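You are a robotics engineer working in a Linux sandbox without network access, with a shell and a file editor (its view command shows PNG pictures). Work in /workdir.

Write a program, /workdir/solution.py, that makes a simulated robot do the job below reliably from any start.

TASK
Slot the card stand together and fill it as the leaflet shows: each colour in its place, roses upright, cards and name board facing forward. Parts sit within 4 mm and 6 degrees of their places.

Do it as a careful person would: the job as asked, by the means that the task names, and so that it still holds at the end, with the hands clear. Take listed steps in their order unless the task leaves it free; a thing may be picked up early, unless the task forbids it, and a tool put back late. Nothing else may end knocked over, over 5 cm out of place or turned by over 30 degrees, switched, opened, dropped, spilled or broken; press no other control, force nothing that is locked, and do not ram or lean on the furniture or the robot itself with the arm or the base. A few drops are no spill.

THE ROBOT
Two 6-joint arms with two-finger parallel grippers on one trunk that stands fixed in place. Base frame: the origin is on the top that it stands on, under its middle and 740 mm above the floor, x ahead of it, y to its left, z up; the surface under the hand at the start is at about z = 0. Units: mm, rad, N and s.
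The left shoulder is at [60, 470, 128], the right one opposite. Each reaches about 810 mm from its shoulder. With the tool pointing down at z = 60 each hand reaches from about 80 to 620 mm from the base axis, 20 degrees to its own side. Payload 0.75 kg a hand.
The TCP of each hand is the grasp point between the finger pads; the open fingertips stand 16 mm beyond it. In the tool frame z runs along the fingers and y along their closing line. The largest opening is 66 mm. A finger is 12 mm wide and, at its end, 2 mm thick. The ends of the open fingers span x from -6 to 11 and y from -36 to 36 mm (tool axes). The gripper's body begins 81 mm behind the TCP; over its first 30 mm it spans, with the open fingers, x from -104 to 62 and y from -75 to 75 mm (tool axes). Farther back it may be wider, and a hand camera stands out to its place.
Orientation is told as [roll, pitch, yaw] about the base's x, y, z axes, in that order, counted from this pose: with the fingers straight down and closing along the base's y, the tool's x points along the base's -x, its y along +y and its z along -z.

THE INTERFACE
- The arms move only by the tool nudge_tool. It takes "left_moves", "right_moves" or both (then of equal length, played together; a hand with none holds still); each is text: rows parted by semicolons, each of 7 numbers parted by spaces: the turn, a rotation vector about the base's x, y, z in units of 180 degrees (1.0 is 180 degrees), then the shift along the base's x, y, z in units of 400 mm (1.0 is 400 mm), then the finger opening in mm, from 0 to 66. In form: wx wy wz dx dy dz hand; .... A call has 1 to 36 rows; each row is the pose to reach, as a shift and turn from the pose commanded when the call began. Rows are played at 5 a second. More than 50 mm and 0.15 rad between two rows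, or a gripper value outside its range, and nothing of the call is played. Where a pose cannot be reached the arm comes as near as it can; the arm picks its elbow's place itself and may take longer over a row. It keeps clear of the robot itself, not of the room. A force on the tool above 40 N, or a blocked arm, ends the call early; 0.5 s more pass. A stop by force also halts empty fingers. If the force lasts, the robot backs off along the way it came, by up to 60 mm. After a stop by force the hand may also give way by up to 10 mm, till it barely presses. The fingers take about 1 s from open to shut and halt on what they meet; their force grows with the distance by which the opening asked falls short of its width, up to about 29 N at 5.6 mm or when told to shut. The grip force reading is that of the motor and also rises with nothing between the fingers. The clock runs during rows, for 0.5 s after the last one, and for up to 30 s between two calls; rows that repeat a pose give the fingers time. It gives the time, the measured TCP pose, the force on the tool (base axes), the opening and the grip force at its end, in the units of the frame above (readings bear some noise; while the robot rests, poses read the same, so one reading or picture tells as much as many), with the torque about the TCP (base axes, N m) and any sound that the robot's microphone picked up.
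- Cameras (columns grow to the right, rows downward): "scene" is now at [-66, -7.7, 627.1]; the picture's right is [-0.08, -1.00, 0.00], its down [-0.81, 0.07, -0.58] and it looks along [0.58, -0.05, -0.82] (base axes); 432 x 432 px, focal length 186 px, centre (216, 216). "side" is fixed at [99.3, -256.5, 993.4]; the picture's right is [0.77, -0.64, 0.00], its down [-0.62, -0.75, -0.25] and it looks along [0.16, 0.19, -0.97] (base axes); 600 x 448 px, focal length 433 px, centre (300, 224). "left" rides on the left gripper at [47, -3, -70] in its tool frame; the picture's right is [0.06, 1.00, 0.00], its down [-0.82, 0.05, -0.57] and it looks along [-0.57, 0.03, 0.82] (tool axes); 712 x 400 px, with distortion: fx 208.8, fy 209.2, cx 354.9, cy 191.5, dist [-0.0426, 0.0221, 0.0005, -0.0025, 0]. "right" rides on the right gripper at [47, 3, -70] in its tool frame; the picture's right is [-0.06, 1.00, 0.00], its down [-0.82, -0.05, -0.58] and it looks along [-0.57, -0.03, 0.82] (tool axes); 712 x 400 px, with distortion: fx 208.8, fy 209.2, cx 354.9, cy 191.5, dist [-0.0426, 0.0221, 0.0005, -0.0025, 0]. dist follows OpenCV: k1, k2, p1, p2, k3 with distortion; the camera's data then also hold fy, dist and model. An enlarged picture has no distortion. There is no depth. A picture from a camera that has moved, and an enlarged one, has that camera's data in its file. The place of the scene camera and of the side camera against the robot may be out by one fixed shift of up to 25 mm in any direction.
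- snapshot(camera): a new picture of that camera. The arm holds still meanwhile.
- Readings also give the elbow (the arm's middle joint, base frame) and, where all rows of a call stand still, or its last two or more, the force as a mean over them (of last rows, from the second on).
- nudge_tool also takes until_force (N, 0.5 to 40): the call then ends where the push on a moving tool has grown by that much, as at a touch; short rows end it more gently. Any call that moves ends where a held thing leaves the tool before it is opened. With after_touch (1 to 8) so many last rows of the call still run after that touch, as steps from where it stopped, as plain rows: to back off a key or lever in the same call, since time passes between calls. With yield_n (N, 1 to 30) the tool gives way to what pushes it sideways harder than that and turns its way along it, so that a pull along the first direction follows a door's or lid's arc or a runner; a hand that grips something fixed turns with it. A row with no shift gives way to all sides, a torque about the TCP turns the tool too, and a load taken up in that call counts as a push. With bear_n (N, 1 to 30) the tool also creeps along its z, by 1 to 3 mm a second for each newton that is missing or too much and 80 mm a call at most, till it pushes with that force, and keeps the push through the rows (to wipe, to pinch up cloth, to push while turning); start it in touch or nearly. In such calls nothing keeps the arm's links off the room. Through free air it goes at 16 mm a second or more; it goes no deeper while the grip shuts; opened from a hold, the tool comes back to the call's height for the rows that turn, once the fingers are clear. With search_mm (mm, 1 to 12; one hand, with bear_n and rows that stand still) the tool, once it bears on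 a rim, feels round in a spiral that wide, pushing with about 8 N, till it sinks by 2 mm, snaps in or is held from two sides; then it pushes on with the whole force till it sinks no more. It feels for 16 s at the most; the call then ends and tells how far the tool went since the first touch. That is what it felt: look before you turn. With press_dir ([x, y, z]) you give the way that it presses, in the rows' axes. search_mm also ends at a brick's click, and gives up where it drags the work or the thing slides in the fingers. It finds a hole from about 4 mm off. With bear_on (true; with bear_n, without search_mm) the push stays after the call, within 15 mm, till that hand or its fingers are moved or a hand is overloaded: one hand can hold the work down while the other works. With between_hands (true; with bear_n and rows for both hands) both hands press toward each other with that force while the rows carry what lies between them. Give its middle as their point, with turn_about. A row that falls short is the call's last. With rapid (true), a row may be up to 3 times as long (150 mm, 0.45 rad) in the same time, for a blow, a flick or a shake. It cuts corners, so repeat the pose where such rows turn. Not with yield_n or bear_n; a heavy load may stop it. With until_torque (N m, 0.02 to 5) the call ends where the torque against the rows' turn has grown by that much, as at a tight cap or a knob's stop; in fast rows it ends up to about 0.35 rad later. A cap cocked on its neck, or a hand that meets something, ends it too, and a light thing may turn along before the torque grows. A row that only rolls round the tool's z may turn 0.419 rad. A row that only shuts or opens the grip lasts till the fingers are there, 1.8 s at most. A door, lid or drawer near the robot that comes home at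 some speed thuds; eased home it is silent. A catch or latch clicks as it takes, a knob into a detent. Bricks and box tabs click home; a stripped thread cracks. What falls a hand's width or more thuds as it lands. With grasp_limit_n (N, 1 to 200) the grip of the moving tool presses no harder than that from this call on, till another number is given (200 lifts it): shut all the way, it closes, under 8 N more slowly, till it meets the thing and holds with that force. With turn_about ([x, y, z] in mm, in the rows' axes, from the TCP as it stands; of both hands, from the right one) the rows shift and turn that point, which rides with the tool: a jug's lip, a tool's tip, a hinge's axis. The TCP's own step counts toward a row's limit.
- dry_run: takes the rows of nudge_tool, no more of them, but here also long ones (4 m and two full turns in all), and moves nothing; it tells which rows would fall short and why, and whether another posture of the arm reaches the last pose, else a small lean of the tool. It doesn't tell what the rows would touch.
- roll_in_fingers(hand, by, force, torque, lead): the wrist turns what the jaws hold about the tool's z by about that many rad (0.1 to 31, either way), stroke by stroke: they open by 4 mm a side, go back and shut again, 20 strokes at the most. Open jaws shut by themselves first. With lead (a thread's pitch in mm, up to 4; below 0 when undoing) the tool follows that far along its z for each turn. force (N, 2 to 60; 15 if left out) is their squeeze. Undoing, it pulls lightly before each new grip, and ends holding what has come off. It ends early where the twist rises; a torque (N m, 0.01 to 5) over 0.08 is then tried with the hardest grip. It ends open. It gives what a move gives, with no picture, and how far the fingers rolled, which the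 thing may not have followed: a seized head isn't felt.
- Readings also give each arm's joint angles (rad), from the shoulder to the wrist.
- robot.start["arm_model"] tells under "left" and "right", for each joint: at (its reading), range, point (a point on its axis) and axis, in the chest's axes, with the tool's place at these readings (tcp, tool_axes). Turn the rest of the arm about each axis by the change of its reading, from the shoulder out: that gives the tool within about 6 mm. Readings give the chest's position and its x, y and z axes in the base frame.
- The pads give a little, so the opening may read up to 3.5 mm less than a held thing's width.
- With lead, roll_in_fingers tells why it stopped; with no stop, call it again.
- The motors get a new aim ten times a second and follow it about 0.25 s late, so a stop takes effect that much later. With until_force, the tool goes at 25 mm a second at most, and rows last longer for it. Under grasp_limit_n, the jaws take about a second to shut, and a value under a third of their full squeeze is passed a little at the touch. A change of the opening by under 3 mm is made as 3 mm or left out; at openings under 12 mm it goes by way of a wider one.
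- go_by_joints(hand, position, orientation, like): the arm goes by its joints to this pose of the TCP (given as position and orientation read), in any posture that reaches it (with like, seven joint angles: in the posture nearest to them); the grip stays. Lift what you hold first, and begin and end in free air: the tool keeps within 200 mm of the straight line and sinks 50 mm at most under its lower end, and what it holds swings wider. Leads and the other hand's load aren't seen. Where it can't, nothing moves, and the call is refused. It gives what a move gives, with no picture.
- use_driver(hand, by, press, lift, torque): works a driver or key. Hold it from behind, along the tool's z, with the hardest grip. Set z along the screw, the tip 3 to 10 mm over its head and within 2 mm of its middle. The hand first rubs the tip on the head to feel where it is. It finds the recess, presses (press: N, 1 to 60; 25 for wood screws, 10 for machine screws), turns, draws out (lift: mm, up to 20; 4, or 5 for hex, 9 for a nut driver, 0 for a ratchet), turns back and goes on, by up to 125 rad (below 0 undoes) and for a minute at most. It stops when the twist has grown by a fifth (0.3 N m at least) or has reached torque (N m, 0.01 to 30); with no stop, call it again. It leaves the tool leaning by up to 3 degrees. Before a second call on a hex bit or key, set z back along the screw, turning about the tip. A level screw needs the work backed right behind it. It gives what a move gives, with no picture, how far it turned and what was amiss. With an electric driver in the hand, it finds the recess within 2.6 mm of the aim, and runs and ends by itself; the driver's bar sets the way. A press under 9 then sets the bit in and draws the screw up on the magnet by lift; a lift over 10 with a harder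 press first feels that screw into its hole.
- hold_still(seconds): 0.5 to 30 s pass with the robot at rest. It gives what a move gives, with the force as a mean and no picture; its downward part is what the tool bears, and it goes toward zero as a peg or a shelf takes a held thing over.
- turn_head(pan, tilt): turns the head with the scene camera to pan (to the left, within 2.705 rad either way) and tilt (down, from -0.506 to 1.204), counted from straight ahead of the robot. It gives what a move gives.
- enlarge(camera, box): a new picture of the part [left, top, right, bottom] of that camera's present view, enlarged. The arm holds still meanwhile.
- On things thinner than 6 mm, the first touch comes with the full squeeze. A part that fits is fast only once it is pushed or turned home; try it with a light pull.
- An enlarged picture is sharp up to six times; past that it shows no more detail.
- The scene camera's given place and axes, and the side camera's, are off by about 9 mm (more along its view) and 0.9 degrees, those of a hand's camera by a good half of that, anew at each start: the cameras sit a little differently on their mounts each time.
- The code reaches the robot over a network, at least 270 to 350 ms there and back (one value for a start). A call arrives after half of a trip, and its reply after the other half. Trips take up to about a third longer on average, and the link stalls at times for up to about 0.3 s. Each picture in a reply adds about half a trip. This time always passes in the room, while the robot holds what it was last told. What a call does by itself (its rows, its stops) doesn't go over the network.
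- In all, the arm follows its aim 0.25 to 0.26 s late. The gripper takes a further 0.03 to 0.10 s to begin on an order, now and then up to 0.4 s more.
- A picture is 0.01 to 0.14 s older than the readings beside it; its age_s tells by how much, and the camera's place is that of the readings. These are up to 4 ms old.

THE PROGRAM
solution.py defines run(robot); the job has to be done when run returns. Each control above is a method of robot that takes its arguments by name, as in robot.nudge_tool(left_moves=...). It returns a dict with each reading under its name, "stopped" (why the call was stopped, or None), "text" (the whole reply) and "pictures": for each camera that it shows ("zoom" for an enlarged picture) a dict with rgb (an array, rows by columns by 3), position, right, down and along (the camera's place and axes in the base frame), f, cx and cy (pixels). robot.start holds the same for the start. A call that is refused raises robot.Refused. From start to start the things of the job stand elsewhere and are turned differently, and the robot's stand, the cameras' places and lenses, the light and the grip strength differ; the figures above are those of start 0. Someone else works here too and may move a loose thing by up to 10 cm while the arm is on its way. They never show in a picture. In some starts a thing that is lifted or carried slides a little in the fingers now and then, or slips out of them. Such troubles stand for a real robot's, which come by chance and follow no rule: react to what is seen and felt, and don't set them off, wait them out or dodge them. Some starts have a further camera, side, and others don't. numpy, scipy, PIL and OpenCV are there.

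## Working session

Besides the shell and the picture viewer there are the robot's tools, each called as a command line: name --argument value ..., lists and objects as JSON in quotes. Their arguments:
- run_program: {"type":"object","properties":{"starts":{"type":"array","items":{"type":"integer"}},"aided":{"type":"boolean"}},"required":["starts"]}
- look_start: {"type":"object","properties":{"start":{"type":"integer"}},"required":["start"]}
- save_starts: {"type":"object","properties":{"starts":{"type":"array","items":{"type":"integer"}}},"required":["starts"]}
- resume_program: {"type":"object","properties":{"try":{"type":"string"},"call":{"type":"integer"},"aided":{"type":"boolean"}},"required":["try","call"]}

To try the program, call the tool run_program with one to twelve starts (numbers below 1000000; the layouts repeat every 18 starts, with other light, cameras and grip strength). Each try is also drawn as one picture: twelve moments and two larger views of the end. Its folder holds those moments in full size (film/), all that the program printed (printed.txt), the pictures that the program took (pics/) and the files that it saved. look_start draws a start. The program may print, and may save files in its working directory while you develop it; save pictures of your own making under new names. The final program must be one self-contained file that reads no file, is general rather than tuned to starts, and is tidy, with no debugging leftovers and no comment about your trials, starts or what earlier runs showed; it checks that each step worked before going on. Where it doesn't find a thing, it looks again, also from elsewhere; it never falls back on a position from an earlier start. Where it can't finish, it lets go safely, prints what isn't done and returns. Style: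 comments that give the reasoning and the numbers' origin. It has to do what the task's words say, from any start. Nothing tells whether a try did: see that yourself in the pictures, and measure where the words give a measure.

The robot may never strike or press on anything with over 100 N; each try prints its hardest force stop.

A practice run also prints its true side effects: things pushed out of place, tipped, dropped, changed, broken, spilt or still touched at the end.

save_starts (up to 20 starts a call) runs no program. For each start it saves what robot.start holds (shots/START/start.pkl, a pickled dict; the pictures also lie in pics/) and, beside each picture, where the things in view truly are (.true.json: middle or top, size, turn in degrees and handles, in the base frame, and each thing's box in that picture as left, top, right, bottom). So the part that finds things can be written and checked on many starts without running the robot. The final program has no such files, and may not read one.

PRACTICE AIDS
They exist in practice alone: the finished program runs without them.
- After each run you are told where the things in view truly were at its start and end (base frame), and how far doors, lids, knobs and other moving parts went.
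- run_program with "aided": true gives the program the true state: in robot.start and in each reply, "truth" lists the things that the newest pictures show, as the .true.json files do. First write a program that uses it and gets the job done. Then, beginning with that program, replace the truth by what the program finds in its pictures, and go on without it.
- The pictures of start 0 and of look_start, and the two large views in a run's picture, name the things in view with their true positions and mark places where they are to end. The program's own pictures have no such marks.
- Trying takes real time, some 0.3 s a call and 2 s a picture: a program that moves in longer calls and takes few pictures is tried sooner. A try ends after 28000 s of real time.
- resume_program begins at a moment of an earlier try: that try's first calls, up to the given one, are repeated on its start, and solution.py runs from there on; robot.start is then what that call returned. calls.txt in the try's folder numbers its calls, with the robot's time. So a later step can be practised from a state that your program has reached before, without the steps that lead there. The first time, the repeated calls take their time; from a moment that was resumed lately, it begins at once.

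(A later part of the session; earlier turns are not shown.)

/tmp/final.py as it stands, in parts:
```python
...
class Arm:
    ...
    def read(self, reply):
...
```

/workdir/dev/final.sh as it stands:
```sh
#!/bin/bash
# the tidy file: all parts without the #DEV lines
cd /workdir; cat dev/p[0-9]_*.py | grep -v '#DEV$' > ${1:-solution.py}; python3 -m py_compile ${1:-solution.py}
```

```bash
cd /workdir && dev/final.sh && cmp solution.py /tmp/final.py && python3 -c "import ast;ast.parse(open('solution.py').read())" && grep -n "open(\|pickle\|truth\|DEV\|imwrite\|print(" solution.py; sed -n 260,520p solution.py
```

```text
1869:    def read_print(self, view, part):
2010:            self.prints[part] += sum(self.kit.read_print(view, part) for view in views if not part.fallen)
2579:                print("Setback:", trouble)
2590:        print("Not done:", ", ".join(seat.name for seat in self.seats if seat.part is None)
    shape = Shape(carve((-width / 2, width / 2, -depth / 2, depth / 2, 0, height), cuts + under), cuts)
    shape.solid = shape.corners[None]
    return shape


def gaps(a, b):
    """How far apart convex pieces a[i] and b[i] are at the least, by the best separating axis."""
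    edges = [piece[:, [4, 2, 1]] - piece[:, :1] for piece in (a, b)]
    fans = edges + [piece[:, [3, 5, 6]] - piece[:, 7:] for piece in (a, b)]
    axes = [np.cross(fan, np.roll(fan, 1, 1)) for fan in fans]
    axes.append(np.cross(edges[0][:, :, None], edges[1][:, None]).reshape(-1, 9, 3))
    axes = np.swapaxes(unit(np.concatenate(axes, 1) + 1e-6 * UP), 1, 2)
    a, b = a @ axes, b @ axes
    return np.maximum(b.min(1) - a.max(1), a.min(1) - b.max(1)).max(1)


def clearance(moving, fixed, most=45.0):
    """For pieces (n, m, 8, 3), the gap to the nearest of the fixed pieces: (n, m)."""
    out = np.full(moving.shape[:2], most)
    low, high = moving.min(2)[:, :, None], moving.max(2)[:, :, None]
    for first in range(0, len(moving), 40):
        rows = slice(first, first + 40)
        apart = np.maximum(low[rows] - fixed.max(1), fixed.min(1) - high[rows]).max(-1)
        n, m, k = np.nonzero(apart < most)
        np.minimum.at(out[rows], (n, m), np.maximum(gaps(moving[rows][n, m], fixed[k]), apart[n, m, k]))
    return out


# ----------------------------------------------------------------------------
# The kit. Sizes are measured from close-up pictures of the parts. Every part has
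# its origin at its bottom centre and the stand's axes: x to the right as seen
# from the front, y from the front to the back, z up.
# ----------------------------------------------------------------------------

PANEL_X = 70.0      # the panels, and all notches that take them, are at +-70
JOINT = 6.8         # width of a slot or notch for a 6 mm board
CARD_X = 50.2       # middles of the two card slots of a ledge
CARD_DEPTH = 18.0
BASE_TOP = 19.0
PANEL_FOOT = 6.0    # floor of the base's slots


def stepped_panel():
    """The side panel as columns (front, back, height); posts have a 1 mm bevel."""
    seats = [(-62.4, -55.6, 20), (-49.4, -22.6, 24), (-16.4, 10.4, 54), (16.6, 43.4, 84), (51.6, 58.4, 102)]
    posts = [(-70, -62.4, 32), (-55.6, -49.4, 32), (-22.6, -16.4, 62), (10.4, 16.6, 92),
             (43.4, 51.6, 118), (58.4, 70, 118)]
    pieces = [box(-3, 3, a, b, 0, top) for a, b, top in seats]
    for a, b, top in posts:
        pieces.append(box(-3, 3, a, b, 0, top - 1))
        pieces.append(taper((-3, 3, a, b), (-2, 2, a + 1, b - 1), top - 1, top))
    shape = Shape(pieces)
    shape.solid = np.array([box(-3, 3, a, b, 0, top) for a, b, top in seats + posts])
    return shape


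def notches(depth):
    return [(x, JOINT, depth) for x in (-PANEL_X, PANEL_X)]


BASE = slotted(224, 162, BASE_TOP, [(x, 0, JOINT, 142, BASE_TOP - PANEL_FOOT) for x in (-PANEL_X, PANEL_X)])
PANEL = stepped_panel()
RAIL = slotted(208, 6, 40, notches=notches(14))
BOARD = slotted(208, 6, 32, notches=notches(6))
LEDGE = slotted(208, 26, 30, [(x, 0, 92.4, 4.4, CARD_DEPTH) for x in (-CARD_X, CARD_X)], notches(7))
CARD = slotted(90, 3, 90)
CARD.plain = np.array([box(-43, 43, -1, 1, 78, 88), box(-43, -36, -1, 1, 50, 78), box(36, 43, -1, 1, 50, 78)])
ROSE_RADIUS = 26.0  # of the white disc round the rose, which lies above the card's middle


def from_rose(points):
    return np.hypot(points[:, 0], points[:, 2] - 54)


# The three blocks in which the parts stand ready.
PANEL_BLOCK = slotted(72, 160, 16, [(x, 0, 7.5, 144, 11) for x in (-22, 22)])
BOARD_BLOCK = slotted(110, 68, 13, [(0, y, 112, 7.5, 8) for y in (-21, 21)])
CARD_BLOCK = slotted(212, 148, 20, [(x, y, 94, 4.4, 15) for x in (-54, 54) for y in (-60, 0, 60)])

# The leaflet, on the middle of its lower edge; it leans back on a foot.
LEAFLET = Shape([taper((-210, 210, 0, 2), (-210, 210, 134, 136), 0, 265)])
LEAFLET.plain = np.array([taper((-205, 205, 2, 3), (-205, 205, 10, 11), 4, 20)])
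LEAFLET.solid = np.array([taper((-210, 210, 0, 193), (-210, 210, 134, 140), 0, 265)])

# Colours (RGB) of faces that look up, in a picture in which the table has TABLE.
TABLE = np.array([125.0, 150, 175])
PALE_WOOD, DARK_WOOD, TEAL, BLACK = (180, 160, 122), (147, 118, 82), (55, 125, 125), (30, 31, 34)
PAPER = (225, 232, 236)
CARD_COLOURS = {"purple": (128, 108, 185), "red": (165, 60, 62), "blue": (100, 145, 205),
                "green": (90, 132, 85), "pink": (195, 130, 150), "yellow": (200, 172, 70)}

# A finger in tool axes, its inner face at y = 0: a wedge whose 10 x 1.6 mm end lies
# 16 mm beyond the TCP. Slopes are from the outlines in the hand cameras' pictures.
TIP_Z = 16.0
TIP = np.array([3.6, 0, TIP_Z])
WIDEST = 66.0
EMPTY = 0.6     # shut on a card, the fingers read 1.5 mm or more


def finger_section(up):
    return -1.4 - 0.37 * up, 8.6 + 0.19 * up, 0.1 * up, 1.6 + 0.47 * up


FINGER_WEDGE = taper(finger_section(48), finger_section(0), TIP_Z - 48, TIP_Z)
FINGER_ROOT = [taper((-28, 28, 6.5, 27), finger_section(48), -48, TIP_Z - 48), box(-26, 28, 6.5, 27, -81, -48)]
FINGERS = {side: Shape([FINGER_WEDGE * [1, side, 1]]) for side in (1, -1)}
FINGER_ROOTS = {side: Shape([piece * [1, side, 1] for piece in FINGER_ROOT], outline=False) for side in (1, -1)}
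# Behind the fingers: their rail, the camera housings on either side, and the wrist.
PALM = Shape([box(-38, 32, -75, 75, -122, -81), box(-120, -38, -26, 26, -140, -81),
              box(32, 62, -20, 20, -122, -81), box(-45, 40, -38, 38, -225, -122)], outline=False)
FOREARM = Shape([box(-30, 30, -32, 32, -35, 320)], outline=False)
UPPER_ARM = Shape([box(-25, 40, -42, 42, 0, 320)], outline=False)


def hand_pieces(width):
    """Both fingers at this opening, and the palm, in tool axes."""
    fingers = [np.r_[FINGERS[side].solid, FINGER_ROOTS[side].solid] + (0, side * width / 2, 0) for side in (1, -1)]
    return np.concatenate(fingers + [PALM.solid])


# ----------------------------------------------------------------------------
# Vision: the known shapes are fitted to the edges in the pictures. Cameras, hands
# and parts are frames in one tree, with one joint covariance (a Kalman filter).
# ----------------------------------------------------------------------------

def spread(mm, degrees):
    """Standard deviations of a pose: one number or three for each half."""
    return np.r_[np.broadcast_to(mm, 3), np.broadcast_to(degrees, 3) * DEG]


class Frame:
    def __init__(self, name, parent, local, shape=None, colour=BLACK):
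        self.name, self.parent, self.local = name, parent, local
        self.shape, self.colour = shape, np.array(colour, float)
        self.fallen = False     # if so, it may be any way round
        self.free = []      # which of its three shifts and three turns are unknowns
        self.slot = None    # their rows of the covariance

    @property
    def world(self):
        return self.local if self.parent is None else self.parent.world @ self.local

    @property
    def corners(self):
        return apply(self.world, self.shape.corners)

    @property
    def middle(self):
        return apply(self.world, self.shape.middle)

    def chain(self):
        return [self] + ([] if self.parent is None else self.parent.chain())


class Lens:
    """A pinhole camera on a frame of the model."""

    def __init__(self, camera, size, focal, centre):
        self.camera, self.size, self.focal, self.centre = camera, size, focal, centre

    def project(self, points):
        """Pixels of points that are given in the camera's frame."""
        return points[..., :2] / np.maximum(points[..., 2:], 1e-3) * self.focal + self.centre

    def pixels(self, points):
        return self.project(apply(inv(self.camera.world), points))

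    def rays(self, pixels):
        return np.c_[(pixels - self.centre) / self.focal, np.ones(len(pixels))]

    def inside(self, pixels, margin=3):
        return ((pixels >= margin) & (pixels < self.size - 1 - margin)).all(-1)

    def window(self, points):
        """The corner and size of the part of the picture that shows these points."""
        pixels = np.clip(self.pixels(points), 0, self.size)
        # Enlarging gains nothing past six times.
        size = self.size * np.clip((np.ptp(pixels, axis=0) / self.size).max() * 1.05, 1 / 6, 1)
        return np.clip((pixels.min(0) + pixels.max(0) - size) / 2, 0, self.size - size), size

    def zoomed(self, points):
        corner, size = self.window(points)
        scale = self.size / size
        return Lens(self.camera, self.size, self.focal * scale, (self.centre - corner) * scale)


class View(Lens):
    """An enlarged picture; these have no distortion. The gain takes out its colour cast."""

    def __init__(self, picture, camera, gain=1):
        # Pixel centres are at whole numbers here, and half a pixel further in the camera's data.
        super().__init__(camera, np.array(picture["rgb"].shape[1::-1]),
                         np.array([picture["f"], picture.get("fy", picture["f"])], float),
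                         np.array([picture["cx"], picture["cy"]]) - 0.5)
        self.rgb = picture["rgb"]
        self.image = cv2.GaussianBlur((self.rgb * gain).astype(np.float32), (0, 0), 0.7)

    def colours(self, pixels):
        grid = pixels.reshape(len(pixels), -1, 2).astype(np.float32)
        out = cv2.remap(self.image, grid, None, cv2.INTER_LINEAR, borderMode=cv2.BORDER_REPLICATE)
        return out.reshape(pixels.shape[:-1] + (3,))

    def gain(self):
        """What would give the table its usual colour; it is the bluest thing in the workplace."""
        pixels = self.pixels(np.mgrid[0:600:12, -450:450:12, 0:1].reshape(3, -1).T)
        seen = self.colours(pixels[self.inside(pixels), None])[:, 0]
        seen = seen[seen[:, 2] > 0.6 * np.percentile(seen[:, 2], 80)]
        blueness = seen[:, 2] / (seen[:, 0] + 1)
        return TABLE / np.median(seen[blueness >= np.percentile(blueness, 30)], axis=0)


def tones(rgb):
    """Log colours with brightness played down, since shadows change it and leave the hue."""
    logs = np.log(rgb + 12)
    return logs - 0.7 * logs.mean(-1, keepdims=True)


class Samples:
    """Points on visible edges, as arrays with one row for each."""

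    def __init__(self, **arrays):
        self.__dict__.update(arrays)

    def __len__(self):
        return len(self.pixel)

    def __getitem__(self, rows):
        return Samples(**{key: value[rows] for key, value in self.__dict__.items()})


class Model:
    """All frames, how well each is known, and the fit to pictures."""

    def __init__(self):
        self.frames = []
        self.covariance = np.zeros((0, 0))
        self.random = np.random.default_rng(0)

    def add(self, frame, sigma=None, free=range(6)):
        self.frames.append(frame)
        if sigma is not None:
            count = len(self.covariance)
            frame.free, frame.slot = list(free), slice(count, count + len(free))
            self.covariance = np.pad(self.covariance, (0, len(free)))
            self.loosen(frame, sigma)
        return frame

    def loosen(self, frame, sigma, about=np.eye(4)):
        """Allow for a frame having moved, by shifts and turns of a pose that rides on it."""
        root = (adjoint(about) * sigma)[frame.free]
        self.covariance[frame.slot, frame.slot] += root @ root.T

    def fade(self, frame, keep, sigma):
        """Let a frame's offset from its parent partly die away, and a new one arise."""
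        frame.local = between(np.eye(4), frame.local, keep)
        self.covariance[frame.slot] *= keep
        self.covariance[:, frame.slot] *= keep
        self.loosen(frame, sigma * np.sqrt(1 - keep ** 2))

    def reset(self, frame, parent, local, sigma, about=np.eye(4)):
        """Hang a frame anew, forgetting what was known of it."""
```

run_program --starts '[144,145,146,147,148,149,150,151,152,153,154,155]'

```text
start 144: the program ran to its end; ended at 1041 s after 581 calls; force stops 0; side effects: none; picture: runs/039_start144/film.png
truly, at the start (base frame, mm): card stand base middle [277.0, -34.0, 10.0], turned -33.0 degrees; stepped side panel middle [539.0, 177.0, 64.0], turned 160.0 degrees; stepped side panel middle [580.0, 161.0, 64.0], turned 160.0 degrees; card ledge middle [160.0, -278.0, 15.0], turned -145.0 degrees; card ledge middle [299.0, -355.0, 15.0], turned -81.0 degrees; card ledge middle [376.0, -329.0, 15.0], turned -97.0 degrees; name board middle [440.0, -278.0, 21.0], turned -89.0 degrees; back rail middle [482.0, -278.0, 25.0], turned -89.0 degrees; greeting card middle [294.0, 184.0, 50.0], turned -93.0 degrees; greeting card middle [359.0, 289.0, 50.0], turned -93.0 degrees; greeting card middle [229.0, 187.0, 50.0], turned -93.0 degrees; greeting card middle [349.0, 181.0, 50.0], turned -93.0 degrees; greeting card middle [234.0, 295.0, 50.0], turned -93.0 degrees; greeting card middle [299.0, 292.0, 50.0], turned -93.0 degrees; wide slotted block middle [294.0, 238.0, 10.0], turned -93.0 degrees; low slotted block middle [461.0, -278.0, 7.0], turned -89.0 degrees
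truly, at the end (base frame, mm): card stand base middle [276.0, -36.0, 10.0], turned -33.0 degrees; stepped side panel middle [217.0, 2.0, 65.0], turned 147.0 degrees; stepped side panel middle [335.0, -74.0, 65.0], turned 147.0 degrees; card ledge middle [296.0, -6.0, 38.0], turned -33.0 degrees; card ledge middle [259.0, -61.0, 98.0], turned -33.0 degrees; card ledge middle [278.0, -34.0, 68.0], turned -33.0 degrees; name board middle [308.0, 13.0, 36.0], turned 147.0 degrees; back rail middle [246.0, -82.0, 114.0], turned 147.0 degrees; greeting card middle [339.0, -31.0, 80.0], turned 147.0 degrees; greeting card middle [256.0, 23.0, 80.0], turned 147.0 degrees; greeting card middle [322.0, -59.0, 110.0], turned 147.0 degrees; greeting card middle [238.0, -5.0, 110.0], turned 147.0 degrees; greeting card middle [303.0, -86.0, 140.0], turned 147.0 degrees; greeting card middle [219.0, -31.0, 140.0], turned 147.0 degrees; long locking wedge middle [294.0, 485.0, 11.0], turned -90.0 degrees; long spacing bar middle [359.0, 445.0, 8.0], turned -88.0 degrees

start 145: the program ran to its end; ended at 1099 s after 633 calls; force stops 0; side effects: none; picture: runs/039_start145/film.png
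truly, at the start (base frame, mm): card stand base middle [369.0, -80.0, 10.0], turned -178.0 degrees; stepped side panel middle [508.0, 138.0, 64.0], turned -157.0 degrees; stepped side panel middle [548.0, 155.0, 64.0], turned -157.0 degrees; card ledge middle [198.0, -284.0, 15.0], turned -86.0 degrees; card ledge middle [291.0, -292.0, 15.0], turned -93.0 degrees; card ledge middle [360.0, -298.0, 15.0], turned -100.0 degrees; name board middle [425.0, -324.0, 21.0], turned -89.0 degrees; back rail middle [467.0, -324.0, 25.0], turned -89.0 degrees; greeting card middle [296.0, 128.0, 50.0], turned -81.0 degrees; greeting card middle [339.0, 244.0, 50.0], turned -81.0 degrees; greeting card middle [232.0, 119.0, 50.0], turned -81.0 degrees; greeting card middle [351.0, 137.0, 50.0], turned -81.0 degrees; greeting card middle [216.0, 225.0, 50.0], turned -81.0 degrees; greeting card middle [280.0, 235.0, 50.0], turned -81.0 degrees; wide slotted block middle [286.0, 181.0, 10.0], turned -81.0 degrees; low slotted block middle [446.0, -324.0, 7.0], turned -89.0 degrees
truly, at the end (base frame, mm): card stand base middle [369.0, -78.0, 10.0], turned -177.0 degrees; stepped side panel middle [299.0, -82.0, 65.0], turned -177.0 degrees; stepped side panel middle [439.0, -75.0, 65.0], turned -177.0 degrees; card ledge middle [368.0, -76.0, 68.0], turned 3.0 degrees; card ledge middle [370.0, -109.0, 98.0], turned 3.0 degrees; card ledge middle [367.0, -43.0, 38.0], turned 3.0 degrees; name board middle [366.0, -20.0, 36.0], turned -177.0 degrees; back rail middle [371.0, -134.0, 114.0], turned -177.0 degrees; greeting card middle [416.0, -39.0, 80.0], turned -177.0 degrees; greeting card middle [317.0, -43.0, 80.0], turned -177.0 degrees; greeting card middle [418.0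, -71.0, 110.0], turned -177.0 degrees; greeting card middle [318.0, -75.0, 110.0], turned -177.0 degrees; greeting card middle [420.0, -104.0, 140.0], turned -177.0 degrees; greeting card middle [319.0, -108.0, 140.0], turned -177.0 degrees; long locking wedge middle [294.0, 435.0, 11.0], turned -90.0 degrees; letterpress chase middle [319.0, 600.0, 10.0], turned -90.0 degrees

start 146: the program ran to its end; ended at 1021 s after 578 calls; force stops 0; side effects: none; picture: runs/039_start146/film.png
truly, at the start (base frame, mm): card stand base middle [284.0, -82.0, 10.0], turned 7.0 degrees; stepped side panel middle [351.0, 136.0, 64.0], turned 179.0 degrees; stepped side panel middle [395.0, 135.0, 64.0], turned 179.0 degrees; card ledge middle [443.0, -74.0, 15.0], turned -95.0 degrees; card ledge middle [290.0, -314.0, 15.0], turned 110.0 degrees; card ledge middle [24.0, -200.0, 15.0], turned -33.0 degrees; name board middle [392.0, -366.0, 21.0], turned -73.0 degrees; back rail middle [432.0, -354.0, 25.0], turned -73.0 degrees; greeting card middle [231.0, 141.0, 50.0], turned -84.0 degrees; greeting card middle [280.0, 255.0, 50.0], turned -84.0 degrees; greeting card middle [167.0, 135.0, 50.0], turned -84.0 degrees; greeting card middle [286.0, 147.0, 50.0], turned -84.0 degrees; greeting card middle [156.0, 243.0, 50.0], turned -84.0 degrees; greeting card middle [221.0, 249.0, 50.0], turned -84.0 degrees; short slotted block middle [373.0, 136.0, 8.0], turned -91.0 degrees; card stand leaflet middle [594.0, -181.0, 133.0], turned -90.0 degrees
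truly, at the end (base frame, mm): card stand base middle [284.0, -82.0, 10.0], turned 7.0 degrees; stepped side panel middle [353.0, -74.0, 65.0], turned -173.0 degrees; stepped side panel middle [214.0, -91.0, 65.0], turned -173.0 degrees; card ledge middle [279.0, -47.0, 38.0], turned -173.0 degrees; card ledge middle [283.0, -80.0, 68.0], turned -173.0 degrees; card ledge middle [287.0, -112.0, 98.0], turned 7.0 degrees; name board middle [276.0, -24.0, 36.0], turned -173.0 degrees; back rail middle [290.0, -137.0, 114.0], turned -173.0 degrees; greeting card middle [328.0, -38.0, 80.0], turned -173.0 degrees; greeting card middle [229.0, -50.0, 80.0], turned -173.0 degrees; greeting card middle [332.0, -71.0, 110.0], turned -173.0 degrees; greeting card middle [233.0, -83.0, 110.0], turned -173.0 degrees; greeting card middle [337.0, -104.0, 140.0], turned -173.0 degrees; greeting card middle [237.0, -116.0, 140.0], turned -173.0 degrees; long locking wedge middle [244.0, 485.0, 11.0], turned -90.0 degrees; long spacing bar middle [309.0, 445.0, 8.0], turned -88.0 degrees

start 147: the program ran to its end; ended at 1094 s after 619 calls; force stops 0; side effects: none; picture: runs/039_start147/film.png
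truly, at the start (base frame, mm): card stand base middle [193.0, -29.0, 10.0], turned -2.0 degrees; stepped side panel middle [566.0, 187.0, 64.0], turned -157.0 degrees; stepped side panel middle [606.0, 205.0, 64.0], turned -157.0 degrees; card ledge middle [184.0, -285.0, 15.0], turned -128.0 degrees; card ledge middle [305.0, -261.0, 15.0], turned 80.0 degrees; card ledge middle [375.0, -250.0, 15.0], turned -91.0 degrees; name board middle [425.0, -248.0, 21.0], turned -97.0 degrees; back rail middle [467.0, -254.0, 25.0], turned -97.0 degrees; greeting card middle [295.0, 156.0, 50.0], turned -91.0 degrees; greeting card middle [357.0, 263.0, 50.0], turned -91.0 degrees; greeting card middle [231.0, 157.0, 50.0], turned -91.0 degrees; greeting card middle [351.0, 155.0, 50.0], turned -91.0 degrees; greeting card middle [232.0, 265.0, 50.0], turned -91.0 degrees; greeting card middle [297.0, 264.0, 50.0], turned -91.0 degrees; wide slotted block middle [294.0, 210.0, 10.0], turned -91.0 degrees; low slotted block middle [446.0, -251.0, 7.0], turned -97.0 degrees
truly, at the end (base frame, mm): card stand base middle [193.0, -29.0, 10.0], turned -1.0 degrees; stepped side panel middle [263.0, -31.0, 65.0], turned 179.0 degrees; stepped side panel middle [123.0, -28.0, 65.0], turned 179.0 degrees; card ledge middle [194.0, 6.0, 38.0], turned 179.0 degrees; card ledge middle [192.0, -60.0, 98.0], turned 179.0 degrees; card ledge middle [193.0, -27.0, 68.0], turned -1.0 degrees; name board middle [194.0, 29.0, 36.0], turned 179.0 degrees; back rail middle [191.0, -85.0, 114.0], turned 179.0 degrees; greeting card middle [245.0, 7.0, 80.0], turned 178.0 degrees; greeting card middle [145.0, 9.0, 80.0], turned 178.0 degrees; greeting card middle [244.0, -25.0, 110.0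], turned 179.0 degrees; greeting card middle [143.0, -23.0, 110.0], turned 179.0 degrees; greeting card middle [242.0, -59.0, 140.0], turned 179.0 degrees; greeting card middle [143.0, -56.0, 140.0], turned 179.0 degrees; short locking wedge middle [294.0, 500.0, 11.0], turned -90.0 degrees; long locking wedge middle [294.0, 585.0, 11.0], turned -90.0 degrees

start 148: the program ran to its end; ended at 1217 s after 683 calls; force stops 0; side effects: none; picture: runs/039_start148/film.png
truly, at the start (base frame, mm): card stand base middle [255.0, 3.0, 10.0], turned 105.0 degrees; stepped side panel middle [465.0, 245.0, 64.0], turned 142.0 degrees; stepped side panel middle [499.0, 218.0, 64.0], turned 142.0 degrees; card ledge middle [106.0, -225.0, 15.0], turned 88.0 degrees; card ledge middle [269.0, -274.0, 15.0], turned -76.0 degrees; card ledge middle [365.0, -307.0, 15.0], turned -89.0 degrees; name board middle [419.0, -267.0, 21.0], turned -86.0 degrees; back rail middle [461.0, -265.0, 25.0], turned -86.0 degrees; greeting card middle [280.0, 237.0, 50.0], turned -104.0 degrees; greeting card middle [365.0, 327.0, 50.0], turned -104.0 degrees; greeting card middle [217.0, 253.0, 50.0], turned -104.0 degrees; greeting card middle [333.0, 223.0, 50.0], turned -104.0 degrees; greeting card middle [244.0, 358.0, 50.0], turned -104.0 degrees; greeting card middle [307.0, 342.0, 50.0], turned -104.0 degrees; wide slotted block middle [291.0, 290.0, 10.0], turned -104.0 degrees; short slotted block middle [482.0, 231.0, 8.0], turned -128.0 degrees
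truly, at the end (base frame, mm): card stand base middle [255.0, 3.0, 10.0], turned 105.0 degrees; stepped side panel middle [273.0, -65.0, 65.0], turned -75.0 degrees; stepped side panel middle [237.0, 71.0, 65.0], turned -75.0 degrees; card ledge middle [252.0, 3.0, 68.0], turned -75.0 degrees; card ledge middle [285.0, 11.0, 98.0], turned 105.0 degrees; card ledge middle [221.0, -6.0, 38.0], turned -75.0 degrees; name board middle [198.0, -13.0, 36.0], turned -75.0 degrees; back rail middle [308.0, 17.0, 114.0], turned -75.0 degrees; greeting card middle [206.0, 41.0, 80.0], turned -75.0 degrees; greeting card middle [231.0, -54.0, 80.0], turned -75.0 degrees; greeting card middle [237.0, 50.0, 110.0], turned -75.0 degrees; greeting card middle [264.0, -46.0, 110.0], turned -75.0 degrees; greeting card middle [269.0, 59.0, 140.0], turned -75.0 degrees; greeting card middle [295.0, -37.0, 140.0], turned -75.0 degrees; long locking wedge middle [294.0, 535.0, 11.0], turned -90.0 degrees; short locking wedge middle [294.0, 450.0, 11.0], turned -90.0 degrees
Setback: stopped in row 6 (right hand): the held thing left the tool; the commanded pose is now the measured one
Setback: the ledge is not where it was

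start 149: the program ran to its end; ended at 1197 s after 619 calls; force stops 0; side effects: none; picture: runs/039_start149/film.png
truly, at the start (base frame, mm): card stand base middle [327.0, -105.0, 10.0], turned -91.0 degrees; stepped side panel middle [549.0, 110.0, 64.0], turned -177.0 degrees; stepped side panel middle [593.0, 112.0, 64.0], turned -177.0 degrees; card ledge middle [182.0, -252.0, 15.0], turned -88.0 degrees; card ledge middle [249.0, -372.0, 15.0], turned -100.0 degrees; card ledge middle [335.0, -360.0, 15.0], turned 82.0 degrees; name board middle [404.0, -379.0, 21.0], turned -95.0 degrees; back rail middle [446.0, -382.0, 25.0], turned -95.0 degrees; greeting card middle [255.0, 122.0, 50.0], turned -68.0 degrees; greeting card middle [270.0, 245.0, 50.0], turned -68.0 degrees; greeting card middle [194.0, 98.0, 50.0], turned -68.0 degrees; greeting card middle [306.0, 143.0, 50.0], turned -68.0 degrees; greeting card middle [154.0, 198.0, 50.0], turned -68.0 degrees; greeting card middle [214.0, 222.0, 50.0], turned -68.0 degrees; wide slotted block middle [232.0, 171.0, 10.0], turned -68.0 degrees; short slotted block middle [571.0, 111.0, 8.0], turned -87.0 degrees
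truly, at the end (base frame, mm): card stand base middle [326.0, -105.0, 10.0], turned -91.0 degrees; stepped side panel middle [328.0, -35.0, 65.0], turned -91.0 degrees; stepped side panel middle [326.0, -175.0, 65.0], turned -91.0 degrees; card ledge middle [291.0, -104.0, 38.0], turned 89.0 degrees; card ledge middle [357.0, -105.0, 98.0], turned 89.0 degrees; card ledge middle [324.0, -105.0, 68.0], turned -91.0 degrees; name board middle [268.0, -104.0, 36.0], turned -91.0 degrees; back rail middle [382.0, -105.0, 114.0], turned -91.0 degrees; greeting card middle [289.0, -54.0, 80.0], turned -91.0 degrees; greeting card middle [288.0, -154.0, 80.0], turned -91.0 degrees; greeting card middle [322.0, -55.0, 110.0], turned -91.0 degrees; greeting card middle [321.0, -155.0, 110.0], turned -91.0 degrees; greeting card middle [355.0, -55.0, 140.0], turned -91.0 degrees; greeting card middle [354.0, -155.0, 140.0], turned -91.0 degrees; long locking wedge middle [294.0, 435.0, 11.0], turned -90.0 degrees; letterpress chase middle [319.0, 600.0, 10.0], turned -90.0 degrees

start 150: the program ran to its end; ended at 1118 s after 620 calls; force stops 0; side effects: none; picture: runs/039_start150/film.png
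truly, at the start (base frame, mm): card stand base middle [205.0, -41.0, 10.0], turned -11.0 degrees; stepped side panel middle [507.0, 269.0, 64.0], turned 148.0 degrees; stepped side panel middle [545.0, 246.0, 64.0], turned 148.0 degrees; card ledge middle [161.0, -272.0, 15.0], turned 27.0 degrees; card ledge middle [290.0, -330.0, 15.0], turned 91.0 degrees; card ledge middle [357.0, -310.0, 15.0], turned -82.0 degrees; name board middle [430.0, -295.0, 21.0], turned -85.0 degrees; back rail middle [472.0, -291.0, 25.0], turned -85.0 degrees; greeting card middle [314.0, 235.0, 50.0], turned -60.0 degrees; greeting card middle [312.0, 359.0, 50.0], turned -60.0 degrees; greeting card middle [257.0, 203.0, 50.0], turned -60.0 degrees; greeting card middle [362.0, 263.0, 50.0], turned -60.0 degrees; greeting card middle [204.0, 297.0, 50.0], turned -60.0 degrees; greeting card middle [260.0, 329.0, 50.0], turned -60.0 degrees; wide slotted block middle [285.0, 281.0, 10.0], turned -60.0 degrees; low slotted block middle [451.0, -293.0, 7.0], turned -85.0 degrees
truly, at the end (base frame, mm): card stand base middle [205.0, -42.0, 10.0], turned -11.0 degrees; stepped side panel middle [136.0, -29.0, 65.0], turned 169.0 degrees; stepped side panel middle [273.0, -55.0, 65.0], turned 169.0 degrees; card ledge middle [205.0, -40.0, 68.0], turned 169.0 degrees; card ledge middle [199.0, -72.0, 98.0], turned 169.0 degrees; card ledge middle [211.0, -7.0, 38.0], turned -11.0 degrees; name board middle [215.0, 16.0, 36.0], turned 169.0 degrees; back rail middle [194.0, -97.0, 114.0], turned 169.0 degrees; greeting card middle [261.0, -15.0, 80.0], turned 170.0 degrees; greeting card middle [163.0, 4.0, 80.0], turned 169.0 degrees; greeting card middle [255.0, -48.0, 110.0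], turned 169.0 degrees; greeting card middle [157.0, -29.0, 110.0], turned 169.0 degrees; greeting card middle [249.0, -79.0, 140.0], turned 169.0 degrees; greeting card middle [151.0, -61.0, 140.0], turned 169.0 degrees; long locking wedge middle [294.0, 535.0, 11.0], turned -90.0 degrees; short locking wedge middle [294.0, 450.0, 11.0], turned -90.0 degrees

start 151: the program ran to its end; ended at 1222 s after 662 calls; force stops 0; side effects: none; picture: runs/039_start151/film.png
truly, at the start (base frame, mm): card stand base middle [221.0, 89.0, 10.0], turned 164.0 degrees; stepped side panel middle [478.0, 343.0, 64.0], turned -154.0 degrees; stepped side panel middle [518.0, 362.0, 64.0], turned -154.0 degrees; card ledge middle [256.0, -182.0, 15.0], turned 98.0 degrees; card ledge middle [312.0, -165.0, 15.0], turned -90.0 degrees; card ledge middle [135.0, -194.0, 15.0], turned -97.0 degrees; name board middle [364.0, -154.0, 21.0], turned -82.0 degrees; back rail middle [405.0, -148.0, 25.0], turned -82.0 degrees; greeting card middle [255.0, 319.0, 50.0], turned -114.0 degrees; greeting card middle [353.0, 394.0, 50.0], turned -114.0 degrees; greeting card middle [195.0, 345.0, 50.0], turned -114.0 degrees; greeting card middle [305.0, 297.0, 50.0], turned -114.0 degrees; greeting card middle [238.0, 444.0, 50.0], turned -114.0 degrees; greeting card middle [298.0, 418.0, 50.0], turned -114.0 degrees; low slotted block middle [385.0, -151.0, 7.0], turned -82.0 degrees; card stand leaflet middle [627.0, -70.0, 133.0], turned -86.0 degrees
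truly, at the end (base frame, mm): card stand base middle [221.0, 91.0, 10.0], turned 164.0 degrees; stepped side panel middle [289.0, 73.0, 65.0], turned -16.0 degrees; stepped side panel middle [154.0, 110.0, 65.0], turned -16.0 degrees; card ledge middle [229.0, 120.0, 98.0], turned -15.0 degrees; card ledge middle [212.0, 56.0, 38.0], turned -16.0 degrees; card ledge middle [221.0, 88.0, 68.0], turned 165.0 degrees; name board middle [205.0, 35.0, 36.0], turned -15.0 degrees; back rail middle [236.0, 144.0, 114.0], turned -15.0 degrees; greeting card middle [164.0, 67.0, 80.0], turned -16.0 degrees; greeting card middle [260.0, 40.0, 80.0], turned -16.0 degrees; greeting card middle [173.0, 99.0, 110.0], turned -15.0 degrees; greeting card middle [269.0, 72.0, 110.0], turned -15.0 degrees; greeting card middle [181.0, 131.0, 140.0], turned -15.0 degrees; greeting card middle [278.0, 104.0, 140.0], turned -15.0 degrees; short locking wedge middle [294.0, 550.0, 11.0], turned -90.0 degrees; double bearing block middle [184.0, -565.0, 18.0], turned -90.0 degrees
Setback: the panel is not where it was

start 152: the program ran to its end; ended at 1071 s after 585 calls; force stops 0; side effects: none; picture: runs/039_start152/film.png
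truly, at the start (base frame, mm): card stand base middle [193.0, -51.0, 10.0], turned 4.0 degrees; stepped side panel middle [506.0, 192.0, 64.0], turned -166.0 degrees; stepped side panel middle [549.0, 203.0, 64.0], turned -166.0 degrees; card ledge middle [176.0, -271.0, 15.0], turned -14.0 degrees; card ledge middle [312.0, -265.0, 15.0], turned -90.0 degrees; card ledge middle [372.0, -322.0, 15.0], turned 86.0 degrees; name board middle [428.0, -265.0, 21.0], turned -90.0 degrees; back rail middle [470.0, -265.0, 25.0], turned -90.0 degrees; greeting card middle [217.0, 136.0, 50.0], turned -122.0 degrees; greeting card middle [325.0, 196.0, 50.0], turned -122.0 degrees; greeting card middle [162.0, 170.0, 50.0], turned -122.0 degrees; greeting card middle [264.0, 107.0, 50.0], turned -122.0 degrees; greeting card middle [219.0, 262.0, 50.0], turned -122.0 degrees; greeting card middle [274.0, 228.0, 50.0], turned -122.0 degrees; wide slotted block middle [244.0, 183.0, 10.0], turned -122.0 degrees; low slotted block middle [449.0, -265.0, 7.0], turned -90.0 degrees
truly, at the end (base frame, mm): card stand base middle [193.0, -51.0, 10.0], turned 4.0 degrees; stepped side panel middle [263.0, -47.0, 65.0], turned -176.0 degrees; stepped side panel middle [123.0, -56.0, 65.0], turned -176.0 degrees; card ledge middle [193.0, -48.0, 68.0], turned 4.0 degrees; card ledge middle [195.0, -81.0, 98.0], turned 4.0 degrees; card ledge middle [190.0, -16.0, 38.0], turned -176.0 degrees; name board middle [189.0, 7.0, 36.0], turned -176.0 degrees; back rail middle [196.0, -106.0, 114.0], turned -176.0 degrees; greeting card middle [241.0, -10.0, 80.0], turned -176.0 degrees; greeting card middle [140.0, -17.0, 80.0], turned -176.0 degrees; greeting card middle [243.0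, -43.0, 110.0], turned -176.0 degrees; greeting card middle [144.0, -49.0, 110.0], turned -176.0 degrees; greeting card middle [244.0, -76.0, 140.0], turned -176.0 degrees; greeting card middle [144.0, -82.0, 140.0], turned -176.0 degrees; long locking wedge middle [294.0, 535.0, 11.0], turned -90.0 degrees; short locking wedge middle [294.0, 450.0, 11.0], turned -90.0 degrees

start 153: the program ran to its end; ended at 1133 s after 602 calls; force stops 0; side effects: none; picture: runs/039_start153/film.png
truly, at the start (base frame, mm): card stand base middle [274.0, -32.0, 10.0], turned 175.0 degrees; stepped side panel middle [525.0, 195.0, 64.0], turned -166.0 degrees; stepped side panel middle [568.0, 206.0, 64.0], turned -166.0 degrees; card ledge middle [127.0, -243.0, 15.0], turned 90.0 degrees; card ledge middle [298.0, -276.0, 15.0], turned -84.0 degrees; card ledge middle [387.0, -264.0, 15.0], turned -84.0 degrees; name board middle [448.0, -272.0, 21.0], turned -83.0 degrees; back rail middle [490.0, -266.0, 25.0], turned -83.0 degrees; greeting card middle [246.0, 208.0, 50.0], turned -63.0 degrees; greeting card middle [252.0, 332.0, 50.0], turned -63.0 degrees; greeting card middle [188.0, 179.0, 50.0], turned -63.0 degrees; greeting card middle [296.0, 233.0, 50.0], turned -63.0 degrees; greeting card middle [140.0, 276.0, 50.0], turned -63.0 degrees; greeting card middle [198.0, 305.0, 50.0], turned -63.0 degrees; wide slotted block middle [220.0, 255.0, 10.0], turned -63.0 degrees; low slotted block middle [469.0, -269.0, 7.0], turned -83.0 degrees
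truly, at the end (base frame, mm): card stand base middle [274.0, -32.0, 10.0], turned 175.0 degrees; stepped side panel middle [344.0, -39.0, 65.0], turned 175.0 degrees; stepped side panel middle [204.0, -26.0, 65.0], turned 175.0 degrees; card ledge middle [271.0, -62.0, 98.0], turned 175.0 degrees; card ledge middle [274.0, -30.0, 68.0], turned -5.0 degrees; card ledge middle [277.0, 3.0, 38.0], turned -5.0 degrees; name board middle [279.0, 26.0, 36.0], turned 175.0 degrees; back rail middle [269.0, -87.0, 114.0], turned 175.0 degrees; greeting card middle [327.0, 1.0, 80.0], turned 175.0 degrees; greeting card middle [228.0, 10.0, 80.0], turned 175.0 degrees; greeting card middle [324.0, -32.0, 110.0], turned 175.0 degrees; greeting card middle [224.0, -23.0, 110.0], turned 175.0 degrees; greeting card middle [321.0, -64.0, 140.0], turned 175.0 degrees; greeting card middle [222.0, -55.0, 140.0], turned 175.0 degrees; long locking wedge middle [294.0, 535.0, 11.0], turned -90.0 degrees; short locking wedge middle [294.0, 450.0, 11.0], turned -90.0 degrees
Setback: a pose was out of reach

start 154: the program ran to its end; ended at 1187 s after 706 calls; force stops 0; side effects: none; picture: runs/039_start154/film.png
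truly, at the start (base frame, mm): card stand base middle [338.0, -60.0, 10.0], turned 167.0 degrees; stepped side panel middle [469.0, 151.0, 64.0], turned -170.0 degrees; stepped side panel middle [512.0, 158.0, 64.0], turned -170.0 degrees; card ledge middle [220.0, -332.0, 15.0], turned -88.0 degrees; card ledge middle [28.0, -202.0, 15.0], turned -102.0 degrees; card ledge middle [284.0, -316.0, 15.0], turned -86.0 degrees; name board middle [376.0, -344.0, 21.0], turned -108.0 degrees; back rail middle [416.0, -357.0, 25.0], turned -108.0 degrees; greeting card middle [257.0, 150.0, 50.0], turned -95.0 degrees; greeting card middle [326.0, 252.0, 50.0], turned -95.0 degrees; greeting card middle [193.0, 155.0, 50.0], turned -95.0 degrees; greeting card middle [312.0, 145.0, 50.0], turned -95.0 degrees; greeting card middle [202.0, 263.0, 50.0], turned -95.0 degrees; greeting card middle [267.0, 257.0, 50.0], turned -95.0 degrees; card stand leaflet middle [581.0, -190.0, 133.0], turned -91.0 degrees; low slotted block middle [396.0, -351.0, 7.0], turned -108.0 degrees
truly, at the end (base frame, mm): card stand base middle [338.0, -60.0, 10.0], turned 166.0 degrees; stepped side panel middle [406.0, -76.0, 65.0], turned 166.0 degrees; stepped side panel middle [270.0, -44.0, 65.0], turned 166.0 degrees; card ledge middle [338.0, -57.0, 68.0], turned -14.0 degrees; card ledge middle [331.0, -89.0, 98.0], turned -14.0 degrees; card ledge middle [346.0, -25.0, 38.0], turned -14.0 degrees; name board middle [352.0, -3.0, 36.0], turned 166.0 degrees; back rail middle [325.0, -113.0, 114.0], turned 166.0 degrees; greeting card middle [395.0, -34.0, 80.0], turned 166.0 degrees; greeting card middle [299.0, -11.0, 80.0], turned 166.0 degrees; greeting card middle [387.0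, -67.0, 110.0], turned 166.0 degrees; greeting card middle [291.0, -43.0, 110.0], turned 166.0 degrees; greeting card middle [381.0, -99.0, 140.0], turned 166.0 degrees; greeting card middle [282.0, -75.0, 140.0], turned 166.0 degrees; long locking wedge middle [244.0, 485.0, 11.0], turned -90.0 degrees; long spacing bar middle [309.0, 445.0, 8.0], turned -88.0 degrees

start 155: the program ran to its end; ended at 1109 s after 602 calls; force stops 0; side effects: none; picture: runs/039_start155/film.png
truly, at the start (base frame, mm): card stand base middle [236.0, -2.0, 10.0], turned -155.0 degrees; stepped side panel middle [385.0, 268.0, 64.0], turned -179.0 degrees; stepped side panel middle [429.0, 269.0, 64.0], turned -179.0 degrees; card ledge middle [135.0, -276.0, 15.0], turned -87.0 degrees; card ledge middle [192.0, -244.0, 15.0], turned -94.0 degrees; card ledge middle [280.0, -298.0, 15.0], turned -84.0 degrees; name board middle [380.0, -292.0, 21.0], turned -101.0 degrees; back rail middle [421.0, -300.0, 25.0], turned -101.0 degrees; greeting card middle [268.0, 216.0, 50.0], turned -78.0 degrees; greeting card middle [305.0, 334.0, 50.0], turned -78.0 degrees; greeting card middle [205.0, 203.0, 50.0], turned -78.0 degrees; greeting card middle [322.0, 228.0, 50.0], turned -78.0 degrees; greeting card middle [183.0, 309.0, 50.0], turned -78.0 degrees; greeting card middle [246.0, 322.0, 50.0], turned -78.0 degrees; short slotted block middle [407.0, 269.0, 8.0], turned -89.0 degrees; wide slotted block middle [255.0, 269.0, 10.0], turned -78.0 degrees
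truly, at the end (base frame, mm): card stand base middle [236.0, -3.0, 10.0], turned -155.0 degrees; stepped side panel middle [173.0, -32.0, 65.0], turned -155.0 degrees; stepped side panel middle [300.0, 27.0, 65.0], turned -155.0 degrees; card ledge middle [249.0, -30.0, 98.0], turned 25.0 degrees; card ledge middle [222.0, 29.0, 38.0], turned -155.0 degrees; card ledge middle [235.0, 0.0, 68.0], turned 25.0 degrees; name board middle [212.0, 50.0, 36.0], turned -155.0 degrees; back rail middle [259.0, -53.0, 114.0], turned -155.0 degrees; greeting card middle [266.0, 52.0, 80.0], turned -155.0 degrees; greeting card middle [176.0, 11.0, 80.0], turned -155.0 degrees; greeting card middle [280.0, 23.0, 110.0], turned -155.0 degrees; greeting card middle [190.0, -19.0, 110.0], turned -155.0 degrees; greeting card middle [294.0, -6.0, 140.0], turned -155.0 degrees; greeting card middle [203.0, -49.0, 140.0], turned -155.0 degrees; long spacing bar middle [309.0, 495.0, 8.0], turned -88.0 degrees; long locking wedge middle [244.0, 535.0, 11.0], turned -90.0 degrees
```

```bash
cd /workdir && cmp solution.py /tmp/final.py && echo same; ls runs/039_start144 runs/039_start144/film | head -40; for d in runs/039_*; do echo "== $d"; cat $d/printed.txt; done; head -5 runs/039_start148/calls.txt
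```

```text
same
runs/039_start144:
calls.txt
film
film.png
pics
printed.txt
solution.py

runs/039_start144/film:
00_0s.png
01_43s.png
02_82s.png
03_128s.png
04_187s.png
05_235s.png
06_332s.png
07_420s.png
08_587s.png
09_731s.png
10_954s.png
11_1041s.png
== runs/039_start144
== runs/039_start145
== runs/039_start146
== runs/039_start147
== runs/039_start148
Setback: stopped in row 6 (right hand): the held thing left the tool; the commanded pose is now the measured one
Setback: the ledge is not where it was
== runs/039_start149
== runs/039_start150
== runs/039_start151
Setback: the panel is not where it was
== runs/039_start152
== runs/039_start153
Setback: a pose was out of reach
== runs/039_start154
== runs/039_start155
1 0.9 s go_by_joints
2 2.0 s go_by_joints
3 6.8 s nudge_tool
4 8.1 s nudge_tool
5 12.9 s nudge_tool
```

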